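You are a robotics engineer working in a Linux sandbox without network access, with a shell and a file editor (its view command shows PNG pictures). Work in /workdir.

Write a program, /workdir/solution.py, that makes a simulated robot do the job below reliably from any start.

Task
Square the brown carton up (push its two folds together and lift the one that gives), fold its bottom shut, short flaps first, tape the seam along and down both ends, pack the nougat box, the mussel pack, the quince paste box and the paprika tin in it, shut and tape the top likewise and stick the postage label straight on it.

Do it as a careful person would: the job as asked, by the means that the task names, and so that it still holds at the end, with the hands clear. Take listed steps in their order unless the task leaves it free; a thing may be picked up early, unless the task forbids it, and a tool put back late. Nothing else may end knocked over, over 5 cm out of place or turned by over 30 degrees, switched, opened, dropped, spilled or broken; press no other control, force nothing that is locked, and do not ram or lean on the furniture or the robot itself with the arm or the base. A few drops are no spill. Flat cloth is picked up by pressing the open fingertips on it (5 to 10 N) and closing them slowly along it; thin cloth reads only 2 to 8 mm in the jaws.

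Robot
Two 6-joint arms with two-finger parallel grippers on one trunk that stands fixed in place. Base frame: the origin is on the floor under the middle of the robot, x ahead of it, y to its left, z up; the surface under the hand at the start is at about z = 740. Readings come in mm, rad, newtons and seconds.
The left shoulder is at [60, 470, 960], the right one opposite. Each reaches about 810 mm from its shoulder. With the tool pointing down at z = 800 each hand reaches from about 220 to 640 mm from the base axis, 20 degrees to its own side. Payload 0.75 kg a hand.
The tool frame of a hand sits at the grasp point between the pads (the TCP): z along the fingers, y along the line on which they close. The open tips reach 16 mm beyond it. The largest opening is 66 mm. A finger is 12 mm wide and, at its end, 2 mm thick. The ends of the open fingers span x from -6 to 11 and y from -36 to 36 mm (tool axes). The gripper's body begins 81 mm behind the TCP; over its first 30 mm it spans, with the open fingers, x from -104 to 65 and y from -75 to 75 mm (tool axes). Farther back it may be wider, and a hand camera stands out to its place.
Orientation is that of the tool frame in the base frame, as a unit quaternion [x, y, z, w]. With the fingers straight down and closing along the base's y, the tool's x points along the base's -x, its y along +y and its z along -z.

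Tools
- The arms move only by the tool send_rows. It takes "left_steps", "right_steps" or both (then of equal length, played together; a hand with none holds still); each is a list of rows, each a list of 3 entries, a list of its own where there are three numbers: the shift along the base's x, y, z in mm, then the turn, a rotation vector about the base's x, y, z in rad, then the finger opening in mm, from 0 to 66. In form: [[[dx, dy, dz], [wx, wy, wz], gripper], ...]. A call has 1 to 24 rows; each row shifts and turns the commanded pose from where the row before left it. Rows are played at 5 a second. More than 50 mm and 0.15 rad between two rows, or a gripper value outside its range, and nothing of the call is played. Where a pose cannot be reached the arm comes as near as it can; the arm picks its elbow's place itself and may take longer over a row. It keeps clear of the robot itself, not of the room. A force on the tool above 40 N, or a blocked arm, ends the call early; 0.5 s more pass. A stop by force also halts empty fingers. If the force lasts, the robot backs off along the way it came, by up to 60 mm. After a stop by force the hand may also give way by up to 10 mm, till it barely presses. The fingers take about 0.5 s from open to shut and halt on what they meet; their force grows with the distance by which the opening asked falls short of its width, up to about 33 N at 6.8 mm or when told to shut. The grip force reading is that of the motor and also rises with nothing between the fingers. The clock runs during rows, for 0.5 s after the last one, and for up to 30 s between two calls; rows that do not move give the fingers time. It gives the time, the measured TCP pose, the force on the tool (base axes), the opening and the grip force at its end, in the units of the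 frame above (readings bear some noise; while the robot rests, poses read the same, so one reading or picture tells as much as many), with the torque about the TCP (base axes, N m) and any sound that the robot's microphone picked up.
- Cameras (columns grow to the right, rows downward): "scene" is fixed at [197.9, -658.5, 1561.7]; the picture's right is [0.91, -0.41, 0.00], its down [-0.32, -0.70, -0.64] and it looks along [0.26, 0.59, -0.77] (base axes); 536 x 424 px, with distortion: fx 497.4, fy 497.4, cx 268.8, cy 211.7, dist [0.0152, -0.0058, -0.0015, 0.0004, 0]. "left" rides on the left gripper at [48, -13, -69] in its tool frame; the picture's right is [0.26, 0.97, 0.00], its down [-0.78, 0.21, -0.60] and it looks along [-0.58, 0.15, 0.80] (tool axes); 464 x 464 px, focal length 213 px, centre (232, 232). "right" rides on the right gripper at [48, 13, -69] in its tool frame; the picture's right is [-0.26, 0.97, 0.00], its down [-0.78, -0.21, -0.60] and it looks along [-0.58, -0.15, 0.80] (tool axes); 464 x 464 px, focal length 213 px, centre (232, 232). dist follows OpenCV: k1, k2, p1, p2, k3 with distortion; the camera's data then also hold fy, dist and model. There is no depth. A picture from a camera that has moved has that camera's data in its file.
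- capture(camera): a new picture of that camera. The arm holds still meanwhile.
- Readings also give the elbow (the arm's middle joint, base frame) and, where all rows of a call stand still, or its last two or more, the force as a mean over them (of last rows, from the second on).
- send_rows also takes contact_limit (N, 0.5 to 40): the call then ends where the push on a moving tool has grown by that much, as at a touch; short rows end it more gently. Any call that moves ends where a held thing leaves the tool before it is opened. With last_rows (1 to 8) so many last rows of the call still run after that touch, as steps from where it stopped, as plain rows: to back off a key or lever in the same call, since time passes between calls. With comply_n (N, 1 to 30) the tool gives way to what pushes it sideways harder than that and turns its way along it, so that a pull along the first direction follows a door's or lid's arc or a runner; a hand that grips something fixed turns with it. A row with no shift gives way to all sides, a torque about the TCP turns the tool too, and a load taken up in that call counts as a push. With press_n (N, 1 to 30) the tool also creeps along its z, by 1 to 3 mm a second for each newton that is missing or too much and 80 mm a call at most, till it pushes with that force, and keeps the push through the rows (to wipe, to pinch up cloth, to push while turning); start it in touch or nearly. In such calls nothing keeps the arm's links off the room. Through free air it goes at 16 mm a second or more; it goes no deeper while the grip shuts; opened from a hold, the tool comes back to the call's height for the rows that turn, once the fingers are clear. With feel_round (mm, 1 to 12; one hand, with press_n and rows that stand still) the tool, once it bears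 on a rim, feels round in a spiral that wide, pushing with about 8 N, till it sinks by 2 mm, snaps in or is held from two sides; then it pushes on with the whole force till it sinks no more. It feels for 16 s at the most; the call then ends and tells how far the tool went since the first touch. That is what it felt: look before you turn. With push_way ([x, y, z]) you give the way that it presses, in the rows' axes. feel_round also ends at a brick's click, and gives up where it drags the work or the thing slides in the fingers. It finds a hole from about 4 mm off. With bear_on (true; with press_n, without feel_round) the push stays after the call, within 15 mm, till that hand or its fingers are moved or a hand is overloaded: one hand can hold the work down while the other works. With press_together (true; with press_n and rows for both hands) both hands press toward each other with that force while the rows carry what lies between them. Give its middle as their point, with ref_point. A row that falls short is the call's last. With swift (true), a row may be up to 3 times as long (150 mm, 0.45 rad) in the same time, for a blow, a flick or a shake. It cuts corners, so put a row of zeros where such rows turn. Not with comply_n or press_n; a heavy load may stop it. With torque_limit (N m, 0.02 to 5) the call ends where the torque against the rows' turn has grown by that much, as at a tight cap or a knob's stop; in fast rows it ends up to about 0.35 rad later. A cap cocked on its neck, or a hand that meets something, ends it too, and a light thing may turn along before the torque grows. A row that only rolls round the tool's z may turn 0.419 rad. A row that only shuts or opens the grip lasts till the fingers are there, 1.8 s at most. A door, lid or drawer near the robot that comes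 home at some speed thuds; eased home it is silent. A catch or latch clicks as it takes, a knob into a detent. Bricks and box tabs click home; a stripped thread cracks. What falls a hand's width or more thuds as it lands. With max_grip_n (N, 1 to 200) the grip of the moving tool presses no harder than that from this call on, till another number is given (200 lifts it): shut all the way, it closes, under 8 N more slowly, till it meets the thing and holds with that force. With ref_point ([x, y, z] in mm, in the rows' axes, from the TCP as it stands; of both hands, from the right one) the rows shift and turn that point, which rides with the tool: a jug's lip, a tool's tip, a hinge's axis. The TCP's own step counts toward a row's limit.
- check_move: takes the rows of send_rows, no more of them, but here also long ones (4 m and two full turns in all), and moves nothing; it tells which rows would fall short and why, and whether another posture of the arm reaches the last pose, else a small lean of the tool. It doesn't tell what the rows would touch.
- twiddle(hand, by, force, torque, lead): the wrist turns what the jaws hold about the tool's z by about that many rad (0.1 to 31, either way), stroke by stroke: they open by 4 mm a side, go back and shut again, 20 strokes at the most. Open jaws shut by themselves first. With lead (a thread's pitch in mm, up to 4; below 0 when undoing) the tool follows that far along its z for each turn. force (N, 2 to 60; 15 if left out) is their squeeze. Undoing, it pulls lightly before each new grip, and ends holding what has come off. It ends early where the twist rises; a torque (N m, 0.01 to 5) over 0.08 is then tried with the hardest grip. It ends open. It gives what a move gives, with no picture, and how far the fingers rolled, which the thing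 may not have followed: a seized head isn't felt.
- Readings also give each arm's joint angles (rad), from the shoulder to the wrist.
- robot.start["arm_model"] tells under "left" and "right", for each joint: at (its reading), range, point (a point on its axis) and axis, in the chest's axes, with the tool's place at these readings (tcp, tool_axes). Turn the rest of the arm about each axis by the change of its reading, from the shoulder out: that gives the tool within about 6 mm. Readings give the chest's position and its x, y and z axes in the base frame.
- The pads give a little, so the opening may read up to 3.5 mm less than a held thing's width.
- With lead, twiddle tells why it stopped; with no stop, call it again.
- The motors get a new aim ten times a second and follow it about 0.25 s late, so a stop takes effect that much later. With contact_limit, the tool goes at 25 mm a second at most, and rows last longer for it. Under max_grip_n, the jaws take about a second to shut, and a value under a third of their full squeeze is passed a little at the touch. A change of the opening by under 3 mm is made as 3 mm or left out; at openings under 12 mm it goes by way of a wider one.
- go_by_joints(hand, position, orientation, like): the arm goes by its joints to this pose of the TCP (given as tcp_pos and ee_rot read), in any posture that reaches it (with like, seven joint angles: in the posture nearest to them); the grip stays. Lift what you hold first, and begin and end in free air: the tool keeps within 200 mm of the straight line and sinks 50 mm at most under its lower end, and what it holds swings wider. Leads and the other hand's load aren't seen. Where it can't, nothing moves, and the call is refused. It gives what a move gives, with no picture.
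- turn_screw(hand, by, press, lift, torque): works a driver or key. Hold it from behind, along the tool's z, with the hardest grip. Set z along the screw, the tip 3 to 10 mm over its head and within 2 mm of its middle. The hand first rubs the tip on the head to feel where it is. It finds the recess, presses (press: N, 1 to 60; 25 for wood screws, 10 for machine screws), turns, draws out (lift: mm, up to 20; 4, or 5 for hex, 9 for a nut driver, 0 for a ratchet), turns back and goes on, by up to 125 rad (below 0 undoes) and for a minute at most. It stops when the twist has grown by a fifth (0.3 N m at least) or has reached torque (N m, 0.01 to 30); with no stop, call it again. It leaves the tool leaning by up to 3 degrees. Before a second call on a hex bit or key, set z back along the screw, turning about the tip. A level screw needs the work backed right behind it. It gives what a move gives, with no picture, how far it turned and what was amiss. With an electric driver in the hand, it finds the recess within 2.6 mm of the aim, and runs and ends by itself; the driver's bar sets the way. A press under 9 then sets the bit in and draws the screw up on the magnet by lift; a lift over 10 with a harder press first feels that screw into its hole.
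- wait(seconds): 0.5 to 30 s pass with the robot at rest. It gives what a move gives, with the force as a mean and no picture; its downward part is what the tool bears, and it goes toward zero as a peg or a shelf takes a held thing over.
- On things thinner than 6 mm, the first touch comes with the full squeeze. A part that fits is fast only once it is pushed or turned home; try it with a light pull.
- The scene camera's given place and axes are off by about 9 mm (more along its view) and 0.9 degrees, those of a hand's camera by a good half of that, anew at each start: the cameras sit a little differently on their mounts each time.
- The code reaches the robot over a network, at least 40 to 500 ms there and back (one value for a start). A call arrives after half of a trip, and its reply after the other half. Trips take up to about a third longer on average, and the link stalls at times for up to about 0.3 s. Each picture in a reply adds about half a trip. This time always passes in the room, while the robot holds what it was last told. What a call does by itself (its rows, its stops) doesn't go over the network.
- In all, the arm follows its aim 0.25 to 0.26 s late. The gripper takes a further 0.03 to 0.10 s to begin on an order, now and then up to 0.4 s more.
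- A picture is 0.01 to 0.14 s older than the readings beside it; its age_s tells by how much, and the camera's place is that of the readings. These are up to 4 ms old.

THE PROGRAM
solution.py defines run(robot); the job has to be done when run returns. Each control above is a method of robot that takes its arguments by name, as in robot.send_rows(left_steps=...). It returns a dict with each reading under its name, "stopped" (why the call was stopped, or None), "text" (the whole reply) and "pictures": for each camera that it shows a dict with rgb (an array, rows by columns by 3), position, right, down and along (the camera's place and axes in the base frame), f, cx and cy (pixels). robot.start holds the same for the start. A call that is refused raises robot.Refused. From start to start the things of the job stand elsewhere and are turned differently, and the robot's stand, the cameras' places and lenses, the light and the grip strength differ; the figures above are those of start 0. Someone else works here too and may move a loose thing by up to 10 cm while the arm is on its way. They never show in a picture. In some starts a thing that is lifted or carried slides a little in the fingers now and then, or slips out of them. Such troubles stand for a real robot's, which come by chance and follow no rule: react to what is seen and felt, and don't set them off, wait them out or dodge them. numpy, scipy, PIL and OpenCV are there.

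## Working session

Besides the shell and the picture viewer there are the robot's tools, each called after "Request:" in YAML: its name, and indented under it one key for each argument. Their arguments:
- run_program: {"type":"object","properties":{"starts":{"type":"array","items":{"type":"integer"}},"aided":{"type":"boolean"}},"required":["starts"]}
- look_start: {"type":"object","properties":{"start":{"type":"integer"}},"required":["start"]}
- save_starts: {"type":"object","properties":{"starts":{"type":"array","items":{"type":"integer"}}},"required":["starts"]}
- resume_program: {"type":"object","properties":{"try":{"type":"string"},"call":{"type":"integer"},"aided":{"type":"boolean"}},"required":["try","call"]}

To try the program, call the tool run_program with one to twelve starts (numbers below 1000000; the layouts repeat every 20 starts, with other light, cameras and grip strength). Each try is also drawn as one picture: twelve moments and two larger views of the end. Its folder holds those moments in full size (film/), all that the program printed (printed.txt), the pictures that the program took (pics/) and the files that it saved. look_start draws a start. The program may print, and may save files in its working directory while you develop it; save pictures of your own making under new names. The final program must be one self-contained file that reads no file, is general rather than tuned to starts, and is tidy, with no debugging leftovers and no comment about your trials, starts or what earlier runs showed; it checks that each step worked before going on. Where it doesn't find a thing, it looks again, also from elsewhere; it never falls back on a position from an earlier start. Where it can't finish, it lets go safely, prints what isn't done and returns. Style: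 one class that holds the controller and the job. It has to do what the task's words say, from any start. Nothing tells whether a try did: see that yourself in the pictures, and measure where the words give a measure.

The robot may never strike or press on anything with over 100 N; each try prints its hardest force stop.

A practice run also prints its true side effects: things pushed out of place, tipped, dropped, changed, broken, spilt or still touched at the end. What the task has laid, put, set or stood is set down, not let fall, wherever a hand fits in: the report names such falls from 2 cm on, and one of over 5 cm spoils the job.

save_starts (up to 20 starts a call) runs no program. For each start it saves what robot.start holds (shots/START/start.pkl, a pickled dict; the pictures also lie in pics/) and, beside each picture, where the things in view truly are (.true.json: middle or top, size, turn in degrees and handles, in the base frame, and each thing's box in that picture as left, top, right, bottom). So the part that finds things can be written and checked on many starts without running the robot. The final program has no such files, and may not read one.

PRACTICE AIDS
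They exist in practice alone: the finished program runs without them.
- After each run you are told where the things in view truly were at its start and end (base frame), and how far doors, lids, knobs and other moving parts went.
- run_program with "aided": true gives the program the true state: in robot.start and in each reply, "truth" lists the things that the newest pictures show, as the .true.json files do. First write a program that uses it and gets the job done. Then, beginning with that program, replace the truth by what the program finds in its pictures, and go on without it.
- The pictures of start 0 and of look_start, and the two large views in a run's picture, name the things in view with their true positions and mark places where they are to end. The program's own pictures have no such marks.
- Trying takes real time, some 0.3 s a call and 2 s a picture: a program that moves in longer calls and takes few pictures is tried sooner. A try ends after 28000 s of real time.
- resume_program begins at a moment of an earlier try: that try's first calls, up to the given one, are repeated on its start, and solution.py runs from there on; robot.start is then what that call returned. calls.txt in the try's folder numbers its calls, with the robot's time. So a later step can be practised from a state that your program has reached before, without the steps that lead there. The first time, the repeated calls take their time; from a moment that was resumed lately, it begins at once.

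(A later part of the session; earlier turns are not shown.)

```bash
cd /workdir; cat src/60_shut.py; cat x_tape.py
```

```text
    # ------------------------------------------------------------------ shutting and taping an end

    def plan_crease(self, carton, index):
        """One finger sweeps a short flap in; then both pinch it against its wall, so that it stays down."""
        end = upper_end(carton)
        upright, start = flap(carton, end, index, 0), min(carton.flaps[end, index], 50)
        axis = np.cross(upright.way, -upright.out)
        side, skew, late_skew, roll = grid([-15, 0, 15], [-20, 0, 20], [-30, -15, 0, 15, 30], [0, 180])
        path, gaps = [], []

        def add(point, tilt, gap, skew, flank=0):
            rot, normal = spin(axis, tilt) @ astride(upright, skew, roll), spin(axis, tilt) @ upright.out
            across = gap / 2 + 0.37 * flank + 2 * (flank > 0)
            path.append((point + np.outer(side, upright.along) + across * normal - (TIP[2] - flank) * rot[..., 2], rot))
            gaps.append(gap)

        for more, least, above, outside in ((0, -90, 45, 6), (0, -90, 10, 6), (10, 12, -8, 0), (20, 30, -8, 0),
                                            (22, 48, -6, 0), (24, 60, -4, 0)):
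            f = flap(carton, end, index, max(start + more, least))
            add(f.hinge + BOARD * f.out + FLAP * f.way + above * Z + outside * upright.out, 42, OPEN, skew, 22)
        for angle, tilt, part, spare in ((75, 28, 0, 30), (90, 10, 0.3, 30), (105, -8, 0.7, 30), (122, -20, 1, 12),
                                         (137, -25, 1, 3), (152 if end == BOTTOM else 148, -25, 1, 0)):
            f = flap(carton, end, index, angle)
            point = f.hinge + BOARD * f.out + (50 if angle < 100 else 46) * f.way
            gap = ((upright.hinge - point) @ upright.out + BOARD + spare) / np.cos(np.radians(tilt))
            add(point - 3 * Z * (angle < 110), tilt, min(OPEN, gap), skew + part * (late_skew - skew))
        for above, tilt in ((-5, -15), (25, -8), (85, -8)):
            add(upright.hinge - 40 * upright.out + above * Z, tilt, OPEN, late_skew)
        pos, rot = stacked(path)
        stroke = self.choose("right", pos, rot, (np.abs(skew) + np.abs(late_skew)) / 20 + np.abs(side) / 30, 14, -5,
                             opening=55, ignore=(f"carton flap {end}{index}",), touch=("carton wall",))
        return changed(stroke, gaps=gaps, opening=OPEN)

    def knead(self, stroke, mark):
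        """Goes on to a waypoint while the fingers close on a flap that slides between them."""
        for _ in range(3):
            try:
                self.trace([stroke], [mark], 8, grips={"right": stroke.gaps[mark]})
                return
            except RuntimeError as stop:
                if "left the tool" not in str(stop):
                    raise

    def crease(self, index):
        stroke, end = self.plan_crease(self.carton, index), upper_end(self.carton)
        self.set_about(stroke)
        self.trace([stroke], [1])
        self.settle("right")
        self.trace([stroke], range(2, 9), 8)
        for j in (9, 10, 11):
            self.knead(stroke, j)
        self.call("wait", seconds=4)
        self.trace([stroke], [12], 10, grips={"right": OPEN})
        self.trace([stroke], [13, 14])
        before = self.carton
        self.see_carton(changed(folded(before, end, {index: 88}), angle=88.0), loose=[end], shear=10 * (before.flaps[BOTTOM].max() < 60))

    def plan_fold(self, carton):
        """Both hands lay the long flaps down together; the left one then goes on to hold them at the seam."""
        end, (top, ahead, left), strokes = upper_end(carton), lid(carton), []
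        for hand, tilts, turns, best in (("left", [45, 52, 60, 68], [0, 15, 30], 60), ("right", [35, 45, 55], [-30, -15, 0], 45)):
            index, inward = long_sides(carton)[hand], heading(SIDE[hand] * left)
            rot, tilt, azimuth, _ = tool_options(tilts, inward + vec(*turns))
            start = min(carton.flaps[end, index], 60)
            pos = [on_flap(flap(carton, end, index, angle), 1, rot) - 4 * Z * (angle == 90)
                   for angle in np.r_[start - 20, start - 20, np.linspace(start, 90, 10)]]
            pos[0] = pos[0] - 50 * rot[..., 2] + 20 * Z
            if hand == "left":
                pos.append(pos[-1] + 13 * Z)
                pos += [touching(top - 50 * ahead + aside * left + above * Z, Z, rot)
                        for aside, above in ((-18, 11), (-18, 0), (-18, 17), (52, 17), (52, 0), (80, 60))]
            else:
                pos.append(pos[-1] + 90 * Z - 40 * left)
            strokes.append(self.choose(hand, np.stack(pos, 1), rot[:, None], np.abs(tilt - best) / 10 + np.abs(azimuth - inward) / 40,
                                       12, 0, opening=0, ignore=(f"carton flap {end}",), touch=("carton wall",)))
        return strokes

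    def fold_and_hold(self):
        """Shuts the long flaps and leaves the left hand bearing on them; gives that hand's stroke."""
        end, (left, right) = upper_end(self.carton), self.plan_fold(self.carton)
        self.set_about(right, left)
        self.trace([left, right], [1], 20)
        self.trace([left, right], range(2, 12), 10, pushes=dict.fromkeys(SIDE, -3 * Z))
        self.press({"right": -16 * Z})
        self.trace([left], [12, 13, 14], 10)
        self.press({"left": -ANCHOR * Z, "right": np.zeros(3)})
        self.believe(changed(folded(self.carton, end, dict.fromkeys(range(4), 90)), angle=90.0))
        self.trace([right], [12])
        carton = self.see_carton(loose={end} - self.taped, hands=["right"])
        if carton.flaps[end, [FRONT, BACK]].min() < 72:
            raise RuntimeError("the long flaps did not shut")
        self.believe(folded(carton, end, dict.fromkeys(range(4), 90)))
        return left

    def plan_gun(self):
        place = self.things["gun"].place
        aside, veer, nod = grid(np.arange(-8, 9, 2), [-15, 0, 15], [-15, 0, 15])
        path = [(placed(GUN_GRIP, place) + vec(*off),
                 spin(Z, place[3] + aside + part * veer) @ spin(Y, part * nod) @ gun_hold())
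                for off, part in (((-10, 0, 100), 1), ((-3, 0, 40), 0), ((0, 0, 0), 0), ((0, 0, 20), 0), ((0, 0, 120), 1))]
        return self.choose("right", *stacked(path), np.abs(aside) / 1.5 + (np.abs(veer) + np.abs(nod)) / 15, least=-20,
                           opening=60, touch=("gun", "board of gun"))

    def take_gun(self):
        self.grasp("gun", self.approach("gun", self.plan_gun), 22, 200, gun_load())
        self.point["right"] = (ROLLER - GUN_GRIP) @ gun_hold()

    def plan_tape(self, carton):
        marks = [(HALF_LONG + 40, 40, 0), (HALF_LONG + 30, -58, 0), (HALF_LONG + 12, 0, 0), (30, 12, 15), (-10, 12, 28),
                 (-40, 12, 42), (-70, 12, 50), (-HALF_LONG, 12, 58), (-HALF_LONG - 24, -55, 58), (-HALF_LONG - 12, -55, 46),
                 (-HALF_LONG - 35, -50, 35)]
        pos, rot = (np.array([column]) for column in zip(*(gun_pose(carton, *mark) for mark in marks)))
        load, self.load["right"] = self.load["right"], gun_load()
        try:
            return self.choose("right", pos, rot, least=-5, opening=22, ignore=("carton", "gun"))
        finally:
            self.load["right"] = load

    def roll_to(self, *marks, step=8.0, push=None):
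        """Moves the gun's roller through marks along the seam, above the lid and of lean; gives what was heard."""
        self.heard = ""
        self.glide({"right": [gun_pose(self.carton, *mark) for mark in marks]}, step,
                   pushes=None if push is None else {"right": -push * Z})
        return self.heard

    def lay_tape(self, holding):
        """Rolls the tape up the far wall, along the seam and down the near wall, and cuts it there.

        The arm and the grip give way, so the roller is led to lie well within the walls.
        """
        edge, down = HALF_LONG, -56
        self.begin(self.plan_tape(self.carton), busy=("left",))
        self.roll_to((edge + 30, down, 0), step=20)
        self.settle("right")
        self.roll_to((edge - 15, down, 0), step=4)
        self.roll_to((edge - 15, -2, 0), (edge + 14, 6, 0), (edge + 12, 20, 2), (edge, 26, 4), (edge - 8, 22, 5))
        self.roll_to((edge - 8, 9, 5), step=4, push=6)
        if "rip" in self.roll_to((30, 9, 15), step=12):
            self.taped.add(upper_end(self.carton))
        self.press({"left": np.zeros(3)}, 2)
        self.trace([holding], [15, 16, 17], 12)
        self.press({"left": -ANCHOR * Z}, 3)
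        self.roll_to((-10, 9, 28), (-40, 9, 42), (18 - edge, 9, 56), step=12, push=5)
        self.roll_to((-edge, 9, 58), step=5, push=1)
        self.roll_to((-edge - 18, 9, 58), (-edge - 18, -3, 58), step=5, push=0)
        self.roll_to((10 - edge, -3, 58), step=4)
        self.roll_to(*[(10 - edge, down + 4, lean) for lean in (58, 54, 50, 46, 42, 38, 35)])
        self.roll_to((-edge - 35, -50, 38))
        self.shift("right", vec(-10, 0, 110))
        self.press({"left": np.zeros(3)}, 2)
        self.trace([holding], [18])

    def tape_cover(self):
        """The shares of the seam's halves and of the tops of the end walls that show tape."""
        top, ahead, left = lid(self.carton)
        shares = []
        for way in (1, -1):
            view = self.peek("right", top + way * HALF_LONG * ahead, heading(way * ahead - 0.7 * left), 40, 200)
            for line in (top + np.outer(way * np.linspace(5, HALF_LONG - 5, 12), ahead),
                         top + way * HALF_LONG * ahead - np.outer(np.linspace(9, 34, 6), Z)):
                pixels = project(view, line + np.outer([-6, 0, 6, -58, 58], left)[:, None])
                known, warmth = sample(view.clear, pixels) > 0.99, sample(view.tone, pixels)[..., 1:].sum(-1)
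                card = np.median(warmth[3:][known[3:]]) if known[3:].any() else sum(COLOURS["card"][0][1:])
                shares.append((warmth[:3][known[:3]] > card + 0.09).mean() if known[:3].any() else 1.0)
        return shares

    def seal(self):
        holding = self.fold_and_hold()
        for tries_left in (2, 1, 0):
            try:
                self.take_gun()
                break
            except RuntimeError:
                if not tries_left or not self.push["left"].any():
                    raise
                self.withdraw("right")
        self.lay_tape(holding)
        self.put_back("right")
        self.see_carton()
        if min(self.tape_cover()) < 0.7:
            raise RuntimeError("the tape does not reach down both ends")
        self.sealed.add(upper_end(self.carton))

    def shut(self, end):
        """Folds an end shut, short flaps first, and tapes it."""
        def begun():
            return self.carton.flaps[end, [FRONT, BACK]].max() > 25

        def whole_plan(carton):
            down = folded(changed(carton, angle=90.0), end, {LEFT: 88, RIGHT: 88})
            self.imagine(down)
            strokes = [self.plan_tape(down), *self.plan_fold(down)]
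            if not begun():
                strokes += [self.plan_crease(folded(down, end, {index: 0}), index) for index in (RIGHT, LEFT)]
            shut = folded(down, end, dict.fromkeys(range(4), 90))
            if end == BOTTOM:
                return strokes + self.plan_turn(shut)
            return strokes + [Record(strain=min(self.strain(lambda k: [self.plan_label(k)], shut), 12) / 2)]

        self.bring(whole_plan, self.carry, (375, -165, -20))
        for _ in range(10):
            flaps = self.carton.flaps[end]
            if self.strain(whole_plan, self.carton) == np.inf:
                self.bring(whole_plan, self.drag if flaps[[FRONT, BACK]].min() > 75 else self.carry, (375, -165, -20))
            elif not begun() and flaps[[RIGHT, LEFT]].min() < 78:
                self.attempt(self.crease, RIGHT if flaps[RIGHT] < 78 else LEFT)
            else:
                self.attempt(self.seal)
            if end in self.sealed:
                return
        raise RuntimeError("the end is not shut and taped")

    # ------------------------------------------------------------------ turning the carton over

    def plan_turn(self, carton):
        """The hands squeeze the long walls; the right one rolls the carton over about the left one's tip."""
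        across = carton.rot[:, 2] * np.sign(carton.rot[1, 2])
        ahead, first = np.cross(across, Z), 0 if carton.rot[2, 1] < -0.7 else 90
        ways = [-1, 1] if first == 0 else [np.sign(np.cross(carton.rot[:, 1], Z) @ across)]
        middle = carton.pos + 8 * carton.rot[:, 1]
        marks = [(middle + 60 * Z, 30, first), (middle, 12, first), (middle, 0, first)]
        for angle in range(first, 181, 15):
            rolled = set_on(turned(carton, spin(across, ways[0] * (angle - first))), self.table + 12)
            height = max((rolled.pos + 8 * rolled.rot[:, 1])[2], self.table + 138 * (angle == 90))
            marks.append((middle * [1, 1, 0] + height * Z, 0, angle))
        low = marks[-1][0] - 13 * Z
        marks += [(low, 0, 180), (low + 8 * Z, 14, 180), (low + 60 * Z, 40, 180)]
        rot, tilt, azimuth, _ = tool_options([35, 45, 55, 65], heading(-across) + vec(-15, 0, 15, 30))
        pos = np.stack([touching(centre + (HALF_WIDE + off) * across, across, rot) for centre, off, _ in marks], 1)
        left = self.choose("left", pos, rot[:, None], np.abs(tilt - 55) / 10 + np.abs(azimuth - heading(-across)) / 30,
                           opening=0, ignore=("carton",))
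        early, late, aside, way, roll = grid([15, 25, 35], [25, 35, 45], [-20, 0, 20], ways, [0, 180])
        path = []
        for centre, off, angle in marks:
            tips = spin(across, way * angle) @ ahead
            dip = np.tan(np.radians((early if angle < 90 else late) * abs(np.cos(np.radians(angle)))))
            fingers = across - np.outer(dip, Z) + np.outer(np.tan(np.radians(aside * np.sin(np.radians(angle)))), ahead)
            rot = frame(fingers - tips * (fingers * tips).sum(-1, keepdims=True), y=tips) @ spin(Z, roll)
            path.append((touching(centre - (HALF_WIDE + off) * across, -across, rot, OPEN), rot))
        pos, rot = stacked(path)
        right = self.choose("right", pos, rot, (early + late + np.abs(aside)) / 20, ignore=("carton",))
        return [left, changed(right, axis=across * way[right.index], angle=180 - first)]

    def roll_over(self):
        start, strokes = self.carton, self.plan_turn(self.carton)
        across, last = start.rot[:, 2] * np.sign(start.rot[1, 2]), len(strokes[0].pos) - 1
        self.set_about(*strokes)
        self.trace(strokes, [1])
        self.settle(*SIDE)
        self.trace(strokes, [2], 5)
        self.press({hand: 18 * SIDE[hand] * across for hand in SIDE})
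        for stroke in strokes:
            stroke.pos += across * ((self.pose(stroke.hand)[0] - self.goal(stroke.hand)[0]) @ across)
        for j in range(3, last - 1):
            self.trace(strokes, [j], 12)
            if sum(SIDE[h] * (self.pose(h)[0] - self.goal(h)[0]) @ across for h in SIDE) > 22:
                self.press({hand: np.zeros(3) for hand in SIDE})
                self.glide({h: [(self.goal(h)[0] - 30 * SIDE[h] * across, self.goal(h)[1])] for h in SIDE})
                raise RuntimeError("the carton slid from the hands")
        self.believe(set_on(turned(start, spin(strokes[1].axis, strokes[1].angle)), self.table))
        self.press({hand: np.zeros(3) for hand in SIDE})
        self.trace(strokes, [last - 1, last])
        self.see_carton(loose=[TOP])

    def turn_over(self):
        for _ in range(5):
            if self.carton.rot[2, 1] > 0.9:
                return
            if self.strain(self.plan_turn, self.carton) == np.inf:
                self.bring(self.plan_turn, self.drag, (375, -165, -10))
            self.attempt(self.roll_over)
        raise RuntimeError("the carton does not stand on its bottom")
exec(open('/workdir/dev.py').read())
def probe(d,*marks,pic=True,**k):
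    v=d.verbose; d.verbose=False
    h=d.roll_to(*marks,**k); top,ahead,left=lid(d.carton); F=np.column_stack([ahead,left,Z])
    enc=(d.tip('right')-top)@F; line='%-16s enc %s F %s gap %.1f'%(I(marks[-1]),I(enc),I(vec(*d.now['right_force'])@F),d.gap('right'))
    if pic:
        r=d.call('capture',camera='scene'); t={x['name']:x for x in r['truth']}.get('red tape gun')
        if t:
            top2,a2,l2=lid(d.k0); F2=np.column_stack([a2,l2,Z]); c=(d.mine(t['centre'])-top2)@F2; w=unit(c-(d.mine(t['handles'][0])-top2)@F2)
            side=unit(np.cross(w,-Y)); side=side*np.sign(np.cross(w,side)@-Y); x=np.cos(.185)*w-np.sin(.185)*side; y=np.sin(.185)*w+np.cos(.185)*side
            line+=' | true %s lean %.0f side %.1f'%(I(c+141.5*x-50.5*y),np.degrees(np.arctan2(x[0],-x[2])),np.degrees(np.arcsin(w[1])))
    say('  ',line,h); d.verbose=v; return h
def run(robot):
    d=Dev(robot); d.verbose=False
    try:
        hold=d.fold_and_hold(); d.take_gun(); d.k0=d.state(); e=HALF_LONG; P=lambda *m,**k:probe(d,*m,**k)
        d.begin(d.plan_tape(d.carton),busy=('left',)); d.roll_to((e+30,-56,0),step=20); d.settle('right'); d.hold=hold; d.ck('gun'); say('edge',e)
        say('A: as before')
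        P((e+20,-56,0)); P((e-15,-56,0),step=4)
        for m in [(e-15,-38,0),(e-15,-20,0),(e-15,-2,0),(e,2,0),(e+14,6,0),(e+12,20,2),(e,26,4),(e-8,22,5)]: P(m)
        P((e-8,9,5),step=4,push=6); P((e-30,9,8)); P((e-55,9,12)); P((30,9,15))
        P((30,50,15),push=0); P((30,120,15),step=20); P((e+35,60,0),step=25,pic=False); d.roll_to((e+30,-56,0),step=20); d.settle('right')
        say('B: over the corner')
        P((e-15,-56,0),step=4)
        for m in [(e-15,-20,0),(e-15,-2,0),(e-15,8,0),(e-15,16,2),(e-18,24,4),(e-28,24,6)]: P(m)
        P((e-30,9,8),step=4,push=6); P((e-55,9,12)); P((30,9,15))
        d.press({"left": np.zeros(3)}, 2); d.trace([hold], [15, 16, 17], 12); d.press({"left": -ANCHOR * Z}, 3)
        for m in [(-10,9,28),(-40,9,42),(18-e,9,56)]: P(m,step=12,push=5)
        P((-e,9,58),step=5,push=1); P((-e-9,9,58),step=5,push=0); P((-e-18,9,58),step=5); P((-e-18,-3,58),step=5); P((-e-4,-3,58),step=4); P((10-e,-3,58),step=4)
        for m in [(10-e,-20,58),(10-e,-36,58),(10-e,-52,58),(10-e,-52,50),(10-e,-52,43),(10-e,-52,35),(10-e,-52,28),(-e-35,-50,38),(-e-40,0,38),(-e-45,60,38)]: P(m)
        d.press({"left": np.zeros(3)}, 2); d.trace([hold], [18]); d.put_back('right'); d.tape_cover()
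    except Exception: say(traceback.format_exc())
```

```bash
cd /workdir; cat src/40_places.py src/50_square.py
```

```text
    # ------------------------------------------------------------------ finding room for the carton

    def room_for(self, points):
        """How far sets of points stay from the other things, and from hanging too far over the table's edge."""
        room = np.where(points[..., 2] < self.table + 15, points[..., 0] - self.table_edge + 40, 100)
        for name, b in self.world.items():
            if not name.startswith(("carton", "table")):
                room = np.minimum(room, box_distance(b, points))
        return room.min(-1)

    def strain(self, plan, carton):
        """How hard it would be to carry out a plan with the carton there."""
        room = self.room_for(carton_points(carton))
        self.imagine(carton)
        try:
            return sum(stroke.strain for stroke in plan(carton)) + 0.2 * max(25 - room, 0) if room > -3 else np.inf
        except RuntimeError:
            return np.inf
        finally:
            self.imagine(self.carton)

    def best_place(self, plan, usual, spread):
        """The carton at the place (x, y, yaw) that suits a plan best, here or about the usual one, and the strain there."""
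        points = carton_points(put_at(self.carton, 0, 0, 0))
        here = vec(*self.carton.pos[:2], usual[2] + wrap(heading(self.carton.rot[:, 0]) - usual[2], 180))
        best, least, spread = here, self.strain(plan, self.carton), vec(*spread)
        for turn_of_search in range(12):
            wide = np.isinf(least) or not turn_of_search
            places = self.rng.normal(size=(900, 3)) * spread * np.linspace(0, 1, 900)[:, None] ** 0.25
            places += np.array([usual, usual, here] * 300) if wide else best
            room = self.room_for(placed(points, np.insert(places, 2, 0, axis=1)))
            for place in places[room > 3][:40 if wide else 16]:
                strain = self.strain(plan, put_at(self.carton, *place))
                if strain < least:
                    best, least = place, strain
            spread = spread * (1 if np.isinf(least) else 0.6)
            if spread[1] < 8:
                break
        if np.isinf(least):
            raise RuntimeError("there is no room to work on the carton")
        return best, least

    def bring(self, plan, move, usual, spread=(35, 60, 10), slack=2.5):
        """Moves the carton until it stands well for a plan."""
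        place, least = self.best_place(plan, usual, spread)
        for attempt in range(7):
            if self.strain(plan, self.carton) < least + slack + attempt:
                return
            self.attempt(move, put_at(self.carton, *place))

    def reach_toward(self, plan, target):
        """Plans to move the carton to a target, or else as near as it can go; gives where to, and the strokes."""
        def to_go(carton):
            return norm(carton.pos - target.pos) + 150 * norm(rotvec(carton.rot @ target.rot.T))

        def room(carton):
            return min(self.room_for(carton_points(on_the_way(self.carton, carton, part))) for part in (0.25, 0.5, 0.75, 1))

        stops = [on_the_way(self.carton, target, part) for part in (1, 0.75, 0.5, 0.3)]
        stops += [put_at(stop, *vec(*stop.pos[:2], heading(stop.rot[:, 0])) + self.rng.normal(size=3) * (25, 25, 5))
                  for stop in stops * 12]
        least = min(room(self.carton), 2) - 2
        for there in sorted(stops, key=to_go):
            if to_go(there) < 0.85 * to_go(self.carton) and room(there) > least:
                with suppress(RuntimeError):
                    return there, plan(self.carton, there)
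        raise RuntimeError("the carton cannot be moved there")

    def plan_drag(self, carton, target, hands=SIDE):
        """A fingertip of each hand presses on top of the carton; the right one alone can shift it, but not turn it."""
        strokes, tops = [], [top_spots(on_the_way(carton, target, part)) for part in (0, 0, 0, 0.5, 1, 1)]
        off = tops[0] - tops[0].mean(0)
        cost = (norm(off).max() - norm(off)) / 60 if len(hands) > 1 else norm(off)
        for hand in hands:
            rot, tilt, _, _ = tool_options([5, 18, 28, 37, 46], heading(carton.pos - shoulder(hand)) + np.arange(-80, 81, 20))
            i, k = grid(np.arange(len(rot)), np.arange(len(off)))
            pos = np.stack([touching(top[k] + z * Z, Z, rot[i]) for top, z in zip(tops, (50, 8, 0, 0, 0, 60))], 1)
            strokes.append(self.choose(hand, pos, rot[i, None], tilt[i] / 15 + cost[k], 15, opening=0,
                                       touch=("table", "carton", "board"), beside=strokes and strokes[0]))
            taken = off[k[strokes[-1].index]]
            cost = np.where(norm(off - taken) > 100, norm(off + taken) / 50, np.inf)
        return strokes

    def drag(self, target):
        """Slides the flat or the shut carton over the table under the fingertips."""
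        try:
            there, strokes = self.reach_toward(self.plan_drag, target)
        except RuntimeError:
            there, strokes = self.reach_toward(lambda *ends: self.plan_drag(*ends, ["right"]),
                                               changed(target, rot=self.carton.rot))
        hands = [stroke.hand for stroke in strokes]
        self.set_about(*strokes)
        self.trace(strokes, [1])
        self.settle(*hands)
        self.trace(strokes, [2], 3, pushes=dict.fromkeys(hands, -(11 if self.inside else 5) * Z))
        self.trace(strokes, [3, 4], 8)
        self.believe(there)
        self.press(dict.fromkeys(hands, np.zeros(3)), 2)
        self.trace(strokes, [5])
        if there.angle < 20:
            self.see_anyhow(there)
        else:
            self.see_carton()

    def plan_carry(self, carton, target):
        end, poses, costs = upper_end(carton), [], []
        side, skew, roll = grid([-40, -20, 0, 20, 40], [-45, -30, -15, 0, 15, 30, 45], [0, 180])
        for index in (FRONT, BACK):
            path = []
            for part, lift, back in ((0, 0, 40), (0, 0, 0), (0, 6, 0), (0.33, 6, 0), (0.67, 6, 0), (1, 6, 0), (1, 0, 0),
                                     (1, 0, 45)):
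                f = flap(on_the_way(carton, target, part), end, index)
                rot = astride(f, skew, roll)
                pos = f.hinge + f.way * (FLAP - 12) + f.out * BOARD / 2 + np.outer(side, f.along)
                path.append((pos + lift * Z - back * rot[..., 2], rot))
            poses.append(stacked(path))
            costs.append(crowding("right", *path[1], carton) + np.abs(skew) / 30 + np.abs(side) / 30)
        pos, rot = map(np.concatenate, zip(*poses))
        return self.choose("right", pos, rot, np.concatenate(costs), opening=36, ignore=("carton",))

    def carry(self, target):
        """Moves the open carton by one of its long flaps."""
        there, stroke = self.reach_toward(self.plan_carry, target)
        self.set_about(stroke)
        self.trace([stroke], [1], 15)
        self.pinch_flap()
        self.trace([stroke], range(2, 7), 15)
        self.believe(there)
        self.set_grip("right", 36)
        self.trace([stroke], [7])
        self.see_carton(loose=[upper_end(there)], shear=10 * (there.flaps[BOTTOM].max() < 60))
    # ------------------------------------------------------------------ squaring the carton up

    def plan_open(self, flat):
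        """The left tips stop one fold and later its wall; a tip of the right hand pushes the other fold and lifts it."""
        along, across, _ = flat.rot.T
        fold = flat.pos * [1, 1, 0] + self.table * Z - ((LENGTH + WIDTH) / 2 + 10) * along
        tilt, aside, side, roll = grid([22, 24, 27], np.arange(-40, 41, 10), [-36, -18, 0, 18, 36], [0, 180])
        rot, raised = (frame(np.outer(np.tan(np.radians(lean)), along) + np.outer(np.tan(np.radians(aside)), across) - Z,
                             x=along) @ spin(Z, roll) for lean in (tilt, tilt * 0 + 33))
        left_side = np.outer(side, across)
        low = touching(fold + left_side, -along, rot) + touching(np.zeros(3), Z, rot) + rot @ TIP
        early, late, right_side, roll = grid([12, 18, 24], [25, 35, 45], [-36, 0, 36], [0, 180])
        left, right, cost = [], [], 0.0

        def pad(ahead, height, part):
            tool = frame(tilted(early + part * (late - early), heading(-along)), y=along)
            point = fold + ahead * along + np.outer(right_side, across) + height * Z
            right.append((point - tool @ (TIP + OPEN / 2 * Y), tool @ spin(Z, roll)))

        for ahead, height in ((377, 45), (377, 0), (352, 0)):
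            left.append((low + height * Z, rot))
            pad(ahead, height, 0)
        for angle, push, climb in ((13, 3, 0), (35, 3, 0), (55, 6, 0), (70, 6, 22), (85, 6, 42), (100, 6, 58), (85, 3, 58),
                                   (70, 0, 58), (52, -4, 58)):
            carton = self.opened(flat, angle)
            w = wall(carton, LEFT)
            point = w.middle + left_side + BOARD * w.out + (WIDTH / 2 - climb) * w.along
            left.append((touching(point, w.out, raised), raised) if climb else (low, rot))
            cost = np.maximum(cost, crowding("left", *left[-1], carton))
            way = vec(LENGTH + WIDTH * np.cos(np.radians(angle)), WIDTH * np.sin(np.radians(angle)))
            pad(*(way - push * unit(way) - (0, 5)), np.clip((angle - 14) / 50, 0, 1))
        left.append((left[-1][0] + 70 * Z - 30 * along, raised))
        pad(LENGTH + 135, 185, 1)
        cost = cost + np.abs(tilt - 24) / 3 + np.abs(aside) / 15 + np.abs(side) / 30
        limits = dict(want=12, least=0, touch=("table", "board"), ignore=("carton",))
        return [self.choose("left", *stacked(left), cost, opening=0, **limits),
                self.choose("right", *stacked(right), np.abs(early - 18) / 6 + np.abs(late - 35) / 15 + np.abs(right_side) / 30,
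                            **limits)]

    def opened(self, flat, angle=54.0):
        """The carton as it should lie once it is opened."""
        back = 10 + WIDTH / 2 * (1 - np.cos(np.radians(angle)))
        return set_on(changed(flat, pos=flat.pos - back * flat.rot[:, 0], angle=angle), self.table)

    def buckle(self, strokes, along, height):
        """Squeezes the folds together, the right hand at a height, and lifts one; tells whether the carton gave."""
        def squeeze(force):
            return {"left": force * along - 8 * Z, "right": -force * along}

        def span():
            return norm(self.tip("left") - self.tip("right"))

        right = strokes[1]
        right.pos[:, 2] += height - right.pos[2, 2]
        self.trace(strokes, [1], pushes=squeeze(0))
        self.trace(strokes, [2], 4)
        for _ in range(3):
            short = height - self.pose("right")[0][2]
            if abs(short) > 0.8:
                right.pos[:, 2] += short * (1 if short > 0 else 0.5)
                self.trace(strokes, [2, 2])
        self.press(squeeze(6))
        flat = span()
        for marks, force in (([3], 12), ([3] * 6, 22), ([4], 5)):
            self.trace(strokes, marks, 6.5, pushes=squeeze(force))
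            if self.pose("left")[0][2] > strokes[0].pos[2, 2] + 4.5:
                raise RuntimeError("the left tips went over the fold")
        if span() < flat - 8:
            return True
        self.trace(strokes, [2], 10, pushes=squeeze(0))
        return False

    def open_up(self):
        flat, strokes = self.carton, self.plan_open(self.carton)
        right, along = strokes[1], flat.rot[:, 0]
        self.set_about(*strokes)
        self.point["right"] = TIP + OPEN / 2 * Y * np.sign(along @ right.rot[1] @ Y)
        self.glide({s.hand: [(s.pos[1] + 10 * Z, s.rot[1]), (s.pos[1] - 6 * Z, s.rot[1])] for s in strokes}, 7)
        for stroke in strokes:
            stroke.pos[:, 2] += self.pose(stroke.hand)[0][2] - stroke.pos[1, 2]
        ground = right.pos[1, 2]
        if not any(self.buckle(strokes, along, ground + higher) for higher in (8.5, 7, 10, 5.5)):
            raise RuntimeError("the carton did not open")
        self.trace(strokes, [5], 7, pushes={"left": -8 * Z, "right": np.zeros(3)})
        if norm(self.pose("right")[0] - right.pos[5]) > 16:
            raise RuntimeError("the carton did not open far")
        self.trace(strokes, [6], 7, pushes={"left": np.zeros(3)})
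        self.trace(strokes, [7, 8], 7)
        self.call("wait", seconds=3)
        self.trace(strokes, range(9, 12), 7)
        self.believe(self.opened(flat))
        self.trace(strokes, [12])
        self.point["right"] = TIP
        self.see_carton(shear=30)

    def plan_stand(self, lying, target):
        """The right hand lifts the upper flap of the near end until the carton stands on its far end."""
        along = lying.rot[:, 0]
        far = flap(target, TOP, FRONT)
        pivot = far.hinge + FLAP * far.way
        side, skew, bend, roll = grid([-60, -30, 0, 30], np.arange(-75, 76, 15), [0, 10, 20, 30], [0, 180])
        start = turned(target, spin(along, 90), pivot)

        def pinch(carton, bend):
            f = flap(carton, BOTTOM, BACK, 0)
            rot = spin(f.along, bend)
            return (f.hinge + rot @ (f.way * (FLAP - 10) + f.out * BOARD / 2) + np.outer(side, f.along),
                    rot @ astride(f, skew, roll))

        pos, rot = pinch(lying, 0 * bend)[0], pinch(lying, bend)[1]
        path = [(pos - 45 * rot[..., 2], rot), (pos, rot), pinch(lying, bend)]
        for angle in (15, 30, 45, 60, 75, 90):
            carton = turned(target, spin(along, 90 - angle), pivot)
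            carton.pos = carton.pos + (lying.pos - start.pos) * max(1 - angle / 60, 0) + 10 * Z * (angle < 60)
            path.append(pinch(carton, bend * max(1 - angle / 45, 0)))
        path.append((path[-1][0] - 45 * path[-1][1][..., 2], path[-1][1]))
        cost = crowding("right", *path[1], lying) + crowding("right", *path[-2], target)
        cost += bend / 12 + np.abs(skew) / 50 + np.abs(side + 15) / 50
        return [self.choose("right", *stacked(path), cost, opening=44, ignore=("carton",))]

    def stood(self, lying):
        carton = set_on(turned(lying, spin(lying.rot[:, 0], -90)), self.table)
        return changed(carton, pos=carton.pos + X * (np.clip(carton.pos[0], self.table_edge + 120, 420) - carton.pos[0]))

    def stand_up(self):
        target = self.stood(self.carton)
        stroke, = self.plan_stand(self.carton, target)
        self.set_about(stroke)
        self.trace([stroke], [1], 15)
        self.trace([stroke], [2], 5, grips={"right": 14})
        self.pinch_flap()
        self.trace([stroke], range(3, 9), 15)
        self.believe(target)
        self.set_grip("right", 36)
        self.trace([stroke], [9])
        self.see_carton(shear=30)

    def plan_bend(self, carton):
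        """The right hand holds the back wall by its flap while the left one pushes the folds well past square."""
        angles = [carton.angle] * 2 + list(np.linspace(carton.angle, 150, 7)[1:]) + [115, 90, 72, 72]
        side, skew, roll = grid([-40, -20, 0, 20], [-30, -15, 0, 15, 30, 45], [0, 180])
        tilt, aside, left_roll = grid([40, 50, 60], [-30, -15, 0, 15, 30], [0, 180])
        right, left, right_cost, left_cost = [], [], 0.0, 0.0
        for j, angle in enumerate(angles):
            there, off = changed(carton, angle=angle), 45 * (j in (0, len(angles) - 1))
            f = flap(there, BOTTOM, BACK, 0)
            rot = astride(f, skew, roll)
            right.append((f.hinge + f.way * (FLAP - 16) + f.out * BOARD / 2 + np.outer(side, f.along)
                          - off * rot[..., 2], rot))
            f = flap(there, BOTTOM, LEFT, 0)
            rot = frame(tilted(tilt, heading(carton.rot[:, 0] - f.out) + aside), x=-Z) @ spin(Z, left_roll)
            point = f.hinge + 35 * f.way + 36 * f.along + f.out * (BOARD + 10 * (j < 2 or j > 9)) + off * (Z + 0.4 * f.out)
            left.append((touching(point, f.out, rot), rot))
            if j in (1, 4, 7):
                right_cost = np.maximum(right_cost, crowding("right", *right[-1], there))
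                left_cost = np.maximum(left_cost, crowding("left", *left[-1], there))
        right = self.choose("right", *stacked(right), right_cost + np.abs(skew - 10) / 30 + np.abs(side + 20) / 40,
                            opening=36, ignore=("carton",))
        left = self.choose("left", *stacked(left), left_cost + np.abs(tilt - 50) / 15 + np.abs(aside) / 30,
                           opening=0, ignore=("carton",), beside=right)
        return [right, left]

    def bend_square(self):
        strokes = self.plan_bend(self.carton)
        self.set_about(*strokes)
        self.trace(strokes, [1], 15)
        self.pinch_flap()
        self.trace(strokes, range(2, 8), 8)
        self.call("wait", seconds=5)
        self.trace(strokes, range(8, 11), 10)
        self.believe(changed(self.carton, angle=76.0))
        self.set_grip("right", 36)
        self.trace(strokes, [11])
        self.see_carton(shear=20, loose=[BOTTOM])

    def square_up(self):
        def whole_plan(flat):
            lying = self.opened(flat)
            return self.plan_open(flat) + self.plan_stand(lying, self.stood(lying))

        for _ in range(12):
            if self.carton.angle < 20 and self.carton.rot[2, 2] > 0.9:
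                self.bring(whole_plan, self.drag, (420, -230, -75), (45, 70, 20))
                self.attempt(self.open_up)
            elif self.carton.rot[2, 1] > -0.9:
                self.attempt(self.stand_up)
            elif self.carton.angle < 68:
                self.bring(self.plan_bend, self.carry, (*self.carton.pos[:2], heading(self.carton.rot[:, 0])))
                self.attempt(self.bend_square)
            else:
                return
        raise RuntimeError("the carton does not stand square")
```

```bash
cd /workdir; cat src/30_eyes.py src/17_fit.py
```

```text
    # ------------------------------------------------------------------ looking

    def view(self, camera, picture):
        """A picture with its camera's data, and with the parts that show the robot's arms marked."""
        focal, centre = vec(picture["f"], picture.get("fy", picture["f"])), vec(picture["cx"], picture["cy"])
        pos, rot = vec(*picture["position"]), np.column_stack([picture[axis] for axis in ("right", "down", "along")])
        view = Record(camera=camera, rgb=picture["rgb"], focal=focal, centre=centre, mount=(pos, rot))
        inside = np.ones(view.rgb.shape[:2], np.float32)
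        if "dist" in picture:
            lens = np.array([[focal[0], 0, centre[0]], [0, focal[1], centre[1]], [0, 0, 1]]), vec(*picture["dist"])
            view.rgb, inside = cv2.undistort(view.rgb, *lens), cv2.erode(cv2.undistort(inside, *lens), np.ones((7, 7)))
        if camera in SIDE:
            tool_pos, tool_rot = self.read_pose(camera)
            view.mount, view.joints = ((pos - tool_pos) @ tool_rot, tool_rot.T @ rot), self.reading(camera)
        view.pos, view.rot = true_camera(view, self.errors[camera])
        balls = []
        for hand in SIDE:
            centres, radii, _ = self.balls(hand, self.joints(hand), self.gap(hand))
            upper_arm = np.linspace(shoulder(hand), links(hand, self.joints(hand))[0], 8)
            balls += [np.column_stack([centres, 1.05 * radii + 3]), np.insert(upper_arm, 3, 55, axis=1)]
        balls = np.vstack(balls)
        view.clear = open_sight(view, balls[:, :3], balls[:, 3]) * (inside > 0.99)
        return self.develop(view) if self.white else view

    def develop(self, view):
        view.pos, view.rot = true_camera(view, self.errors[view.camera])
        white, gain = self.white[view.camera]
        view.tone = (tones(view.rgb) - white) * gain
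        view.edges = edge_fields(view)
        return view

    def snapshot(self, camera):
        return self.view(camera, self.call("capture", camera=camera)["pictures"][camera])

    def camera_poses(self, hand, eye, rot):
        """The tool poses that put a hand's camera at places."""
        rot = rot @ self.mount[hand][1].T
        return eye - rot @ self.mount[hand][0], rot

    def peek(self, hand, target, azimuth, elevation=55.0, distance=300.0):
        """Takes a picture of target from about that side of it and that far off."""
        aside, higher, roll = grid([-40, -20, 0, 20, 40], [-12, 0, 12, 24], np.arange(0, 360, 30))
        ways = tilted(np.maximum(90 - elevation - higher, 5), azimuth + aside + 180)
        rot = frame(ways, x=np.cross(ways, Z)) @ spin(Z, roll) @ spin(-X, 16)
        pos, rot = self.camera_poses(hand, target - distance * ways, rot)
        stroke = self.choose(hand, pos[:, None], rot[:, None], np.abs(aside) / 30 + np.abs(higher) / 15, 40, 15)
        self.begin(stroke, busy=self.pushing())
        return self.snapshot(hand)

    def look(self, target, attempt=0, hands=SIDE, distance=300.0):
        """Pictures of a place from the hands that are free and can get there, and from the scene camera."""
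        views = []
        for hand in hands:
            if hand not in self.held and not self.push[hand].any():
                azimuth = 180 + SIDE[hand] * (55, 100, 20)[attempt % 3]
                try:
                    views.append(self.peek(hand, target, azimuth, (55, 62, 70)[attempt % 3], distance))
                except RuntimeError:
                    continue
        return views + [self.snapshot("scene")]

    def survey(self):
        """Looks all over the table, and learns from the pictures how the joints and the cameras are off."""
        self.world["unknown table"] = box((600, 0, TABLE + 40), (2000, 2400, 170))
        self.world["unknown back"] = box((800, 0, TABLE + 110), (400, 2400, 330))
        for hand in SIDE:
            self.mount[hand] = self.view(hand, self.robot.start["pictures"][hand]).mount
            self.by_joints(hand, self.joints(hand))
        self.rest("right")
        views = []
        for hand in SIDE:
            for *eye, x, y, roll in SURVEY[hand]:
                rot = frame(vec(x, y, TABLE) - eye, y=-X) @ spin(Z, roll)
                self.travel(hand, inverse(hand, *self.camera_poses(hand, vec(*eye), rot)))
                views.append(self.snapshot(hand))
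            self.rest(hand)
        views.append(self.snapshot("scene"))
        self.errors = calibrate(views, matches(views))
        self.offset = {hand: self.errors[hand][:6] for hand in SIDE}
        self.white = {camera: colour_cast([v for v in views if v.camera == camera]) for camera in CAMERAS}
        del self.world["unknown table"], self.world["unknown back"]
        self.map_table([self.develop(view) for view in views])

    def map_table(self, views):
        """Finds everything on the table."""
        def find(shape, low, high, z, yaws, tries=4):
            return search(shape, views, low, high, self.table + z, np.arange(*yaws), tries)

        shapes = {name: solid(*GOODS[name]) for name in GOODS}
        fits = {name: find(shape, (180, -250), (720, 500), TRAY, (0, 180, 15)) for name, shape in shapes.items()}
        heights = [refine(shapes[name], fit.place, views, True, 1).place[2] - TRAY for name, fit in fits.items()]
        shapes["label"], shapes["gun"] = label_shape(), gun_shape()
        fits["label"] = find(shapes["label"], (180, -250), (720, 500), TRAY + FEEDER[2], (0, 360, 12))
        heights += [refine(shapes["label"], fits["label"].place, views, True, 1).place[2] - TRAY - FEEDER[2]] * 2
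        fits["gun"] = find(shapes["gun"], (250, -850), (680, -250), TRAY + 29, (0, 360, 10))
        self.table = np.median(heights)
        self.world["table"] = box((600, 0, self.table - 50), (2000, 2400, 100))
        for name, fit in fits.items():
            fit = refine(shapes[name], fit.place + (self.table - TABLE) * vec(0, 0, 1, 0), views, first=1)
            self.note(name, shapes[name], fit.place)
        middle = np.mean([self.things[name].place[:2] for name in (*GOODS, "label")], 0)
        for name, size, near in (("board of goods", (235, 330, TRAY), middle),
                                 ("board of gun", (330, 160, TRAY), self.things["gun"].place[:2])):
            place = find(tray_shape(size), near - 60, near + 60, 0, (0, 180, 6), 8).place
            self.world[name] = box(place[:3] + TRAY / 2 * Z, size, spin(Z, place[3]))
        basin = find(tray_shape((220, 300, 70), "yellow"), (600, -600), (950, 500), 0, (-30, 30, 6))
        if basin.edge > 0.25:
            for name, size in (("basin", (225, 305, 75)), ("basin cloth", (170, 200, 120))):
                self.world[name] = box(basin.place[:3] + size[2] / 2 * Z, size, spin(Z, basin.place[3]))
        leaflet = find(leaflet_shape(), (480, -600), (850, 300), 0, (-30, 30, 5))
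        if leaflet.edge > 0.3:
            self.world["leaflet"] = leaflet_box(leaflet.place)
        self.table_edge = find(table_edge_shape(), (100, -200), (400, -199), 0, (0, 1)).place[0]
        self.place_flat(find(flat_shape(), (250, -550), (680, 150), 0, (0, 360, 6)))

    def note(self, name, shape, place):
        """Records where a thing is."""
        self.things[name] = Record(shape=shape, place=place)
        pos, rot = place[:3], spin(Z, place[3])
        if name == "gun":
            self.world.update(gun_boxes(pos, rot))
        elif name == "label":
            self.world["label"] = box(pos, (*LABEL, 1), rot)
            if pos[2] < self.table + TRAY + FEEDER[2] + 8:
                self.world["feeder"] = box(pos + rot @ vec(26, 0, -FEEDER[2] / 2), FEEDER, rot)
        else:
            self.world[name] = box(pos + shape.boxes[0].centre, 2 * shape.boxes[0].half, rot)

    def grounded(self, name, place):
        """A thing's place, with the height of what it lies on there."""
        if name == "label":
            return place
        floors = [self.world["board of goods"], self.world["board of gun"]]
        raised = self.within(place) or any(box_distance(b, vec(*place[:2], b.centre[2])) < 0 for b in floors)
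        return vec(*place[:2], self.table + TRAY * raised + 29 * (name == "gun"), place[3])

    def within(self, place):
        """Whether a place lies, seen from above, within the standing carton's walls."""
        off = np.abs((place[:3] - self.carton.pos) @ self.carton.rot[:, ::2])
        return self.carton.rot[2, 1] > 0.9 and (off < (LENGTH / 2, WIDTH / 2)).all()

    def spot(self, name, views, fell_at=None):
        """Finds a thing again in some views, where it was or not far off; gives how far it has moved, or None."""
        thing = self.things[name]
        fit = changed(refine(thing.shape, thing.place, views), shape=thing.shape)
        if fit.edge < 0.5 or fit.colour < 0.1:
            near, span = (thing.place[:2], 130) if fell_at is None else (fell_at[:2], 190)
            for shape in sides_up(*GOODS[name]) if name in GOODS and fell_at is not None else [thing.shape]:
                other = search(shape, views, near - span, near + span, thing.place[2], np.arange(0, 360, 12))
                other = changed(refine(shape, self.grounded(name, other.place), views), shape=shape)
                fit = max(fit, other, key=lambda fit: fit.score)
        if fit.edge < 0.38 or fit.colour < 0.1 or fit.score < 0.55:
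            return None
        self.note(name, fit.shape, fit.place)
        return norm(fit.place[:2] - thing.place[:2]) + abs(wrap(fit.place[3] - thing.place[3], 180))

    def find_again(self, name, fell_at=None):
        """Looks for a thing from one side after another until it is found."""
        views = []
        for attempt in range(4):
            near = self.things[name].place[:3] if fell_at is None else vec(*fell_at[:2], self.table)
            views += self.look(near, attempt, distance=300 + 30 * attempt)
            if self.spot(name, views, near if attempt else fell_at) is not None:
                return
        raise RuntimeError(f"the {name} is not to be found")

    def imagine(self, carton):
        self.world.update(carton_boxes(carton))
        for name, b in self.inside.items():
            self.world["carton with " + name] = box(carton.pos + carton.rot @ b.centre, 2 * b.half, carton.rot @ b.rot)

    def believe(self, carton):
        self.carton = carton
        self.imagine(carton)

    def place_flat(self, fit):
        self.believe(Record(pos=fit.place[:3] + BOARD * Z, rot=spin(Z, fit.place[3]), angle=0.0, flaps=np.zeros((2, 4))))

    def see_flat(self):
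        """Finds the carton while it lies flat; tells whether it does."""
        near, views = self.carton.pos[:2], []
        for attempt in range(2):
            views += self.look(vec(*near, self.table), attempt, distance=340)
            yaws = heading(self.carton.rot[:, 0]) + np.arange(-48, 49, 6)
            fit = search(flat_shape(), views, near - 130, near + 130, self.table, yaws)
            if fit.edge > 0.42 and fit.colour > 0.2:
                self.place_flat(fit)
                return True
        return False

    def see_carton(self, guess=None, hands=SIDE, **freedom):
        """Finds the carton, which should be much like the guess."""
        self.believe(set_on(guess or self.carton, self.table))
        views = []
        for attempt, (reach, swing) in enumerate(((64 if len(self.taped) > 1 else 24, 12), (72, 28))):
            views += self.look(self.carton.pos + 30 * Z, attempt, hands, 320)
            carton = self.match_carton([self.carton], views, reach=reach, swing=swing, **freedom)
            if carton.score > (LIKELY if attempt else SURE):
                self.believe(carton)
                return carton
        raise RuntimeError("the carton is not as it should be")

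    def check_carton(self, views):
        """Raises an error if the views show the carton elsewhere than it is thought to be.

        Where a closer look has just put the carton back at the same place, that counts.
        """
        def differ(one, other):
            return norm(carton_points(one) - carton_points(other)).mean() > 9

        carton = self.match_carton([self.carton], views, reach=0, swing=0)
        if carton.score < LIKELY and (self.doubted is None or differ(self.doubted, self.carton)):
            other = self.match_carton([self.carton], views, reach=104, swing=20)
            carton = other if other.score > carton.score + 0.1 else carton
        if carton.score > SURE and differ(carton, self.carton):
            self.doubted = self.carton
            self.believe(carton)
            raise RuntimeError("the carton has moved")

    def see_anyhow(self, before):
        """Finds the carton when it may be as it was before a step, or as it should be after it, or have fallen."""
        guesses = [self.carton] + [before] * (before is not self.carton)
        if any(guess.angle < 60 and abs(guess.rot[2, 1]) < 0.5 for guess in guesses) and self.see_flat():
            return
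        guesses = [set_on(changed(guess, angle=max(guess.angle, 45.0)), self.table) for guess in guesses]
        fallen = [set_on(way, self.table) for way in tipped(guesses[-1])]
        freedom = dict(loose={BOTTOM, TOP} - self.taped, shear=20 * (before.flaps[BOTTOM].max() < 60))
        self.world["carton somewhere"] = box(before.pos, (300, 300, 2 * (self.table + 250 - before.pos[2])))
        views = []
        try:
            for attempt, (reach, swing) in enumerate(((48, 12), (96, 28), (136, 44))):
                views += self.look(before.pos * [1, 1, 0] + (self.table + 100) * Z, attempt, distance=360)
                best = self.match_carton(guesses, views, reach=reach, swing=swing, **freedom)
                if attempt and best.score < SURE:
                    other = self.match_carton(fallen, views, reach=reach, swing=swing)
                    best = other if other.score > best.score + 0.04 else best
                if best.score > (SURE, SURE, LIKELY)[attempt]:
                    self.believe(best)
                    return
        finally:
            del self.world["carton somewhere"]
        raise RuntimeError("the carton is not to be found")

    @staticmethod
    def match_carton(guesses, views, **freedom):
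        return max((fit_carton(guess, views, **freedom) for guess in guesses), key=lambda fit: fit.score)


def carton_shape(carton):
    """The edges of a carton as it is folded, with its origin below its middle at zero height."""
    carton, edges = changed(carton, pos=carton.pos * Z), []
    for index in range(4):
        w = wall(carton, index)
        corners = w.middle + np.outer([-0.5, 0.5, 0.5, -0.5], w.along * w.length)
        corners += np.outer([-1, -1, 1, 1], carton.rot[:, 1] * HINGE[index])
        edges += [strokes(corners + face, np.roll(corners, 1, 0) + face, 14) for face in (0, BOARD * w.out)]
        edges += [flap_edges(carton, end, index, rim=carton.flaps[end, index] < 80 or index % 2) for end in (BOTTOM, TOP)]
    return Record(boxes=list(carton_boxes(carton).values()), edges=np.vstack(edges), spots=np.zeros((0, 9)))


def flap_edges(carton, end, index, angle=None, rim=True):
    """The edges of both faces of a flap; the rim of a long flap that is shut may lie under tape."""
    f = flap(carton, end, index, angle)
    root = f.hinge + np.outer((-0.5, 0.5), f.along * f.length)
    edge = root + FLAP * f.way
    starts, ends = np.array([root[0], edge[1], edge[0]][:2 + rim]), np.array([edge[0], root[1], edge[1]][:2 + rim])
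    return np.vstack([strokes(starts + face, ends + face, 14) for face in (0, BOARD * f.out)])


def fit_flaps(carton, end, views):
    """The carton with the flaps of one end at the angles at which their edges show best."""
    angles = np.arange(-69, 118, 3.0)
    for index in (FRONT, BACK, RIGHT, LEFT):
        if index % 2 and carton.flaps[end, [FRONT, BACK]].max() > 35:
            break
        edges = np.array([flap_edges(carton, end, index, angle) for angle in angles])
        others = [b for name, b in carton_boxes(carton).items() if name != f"carton flap {end}{index}"]
        score = 0.07 * np.exp(-((angles - carton.flaps[end, index]) / 20) ** 2)
        for view in views:
            votes, known = edge_votes(view, edges[..., :3], edges[..., 3:], 1)
            score += ((votes - 0.15 * known) * ~hidden(edges[..., :3], view.pos, others)).mean(-1) / len(views)
        carton = folded(carton, end, {index: angles[np.argmax(score)]})
    return carton


def fit_carton(guess, views, reach=24.0, swing=12.0, loose=(), shear=0.0):
    """The carton that fits the views best near a guess, and how well it fits.

    Where one of the ends in loose is up, its flaps may stand at other angles than guessed. The
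    folds may be off by up to shear degrees.
    """
    def at(carton, place):
        return changed(turned(carton, spin(Z, place[3])), pos=place[:3] + carton.pos * Z)

    def polish(carton, first):
        fit = refine(carton_shape(carton), vec(*carton.pos[:2], 0, 0), views, first=first)
        return changed(at(carton, fit.place), score=fit.edge)

    def sheared(carton, by):
        lowest = carton_points(carton)[:, 2].min()
        carton = changed(carton, angle=carton.angle + by)
        carton = turned(carton, spin(Z, by / 3 * carton.rot[2, 1]))
        return changed(carton, pos=carton.pos + (lowest - carton_points(carton)[:, 2].min()) * Z)

    shifts, starts = np.arange(-reach, reach + 1, 8.0), []
    places = np.column_stack(grid(guess.pos[0] + shifts, guess.pos[1] + shifts, [0], np.arange(-swing, swing + 1, 4.0)))
    places = places[norm(places[:, :2] - guess.pos[:2]) < reach + 6]
    for by in np.arange(-(shear // 10), shear // 10 + 1) * 10:
        carton = sheared(guess, by)
        shape = carton_shape(carton)
        shape.edges = shape.edges[::3]
        edge = agreement(shape, places, views, 0, vec(*guess.pos[:2], 0, 0))[0]
        for _ in range(3):
            place = places[np.argmax(edge)]
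            starts.append((edge.max(), at(carton, place)))
            edge[(norm(places[:, :2] - place[:2]) < 14) & (np.abs(places[:, 3] - place[3]) < 9)] = -1
    fits = []
    for _, carton in sorted(starts, key=lambda start: -start[0])[:3]:
        carton = polish(carton, 0)
        for step in (4.0, 1.5):
            if upper_end(guess) in loose and abs(guess.rot[2, 1]) > 0.9:
                carton = fit_flaps(changed(carton, flaps=guess.flaps), upper_end(guess), views)
            carton = max([polish(sheared(carton, by), 1) for by in ((0, -step, step) if shear else (0,))],
                         key=lambda fit: fit.score)
        fits.append(carton)
    return max(fits, key=lambda fit: fit.score)
```

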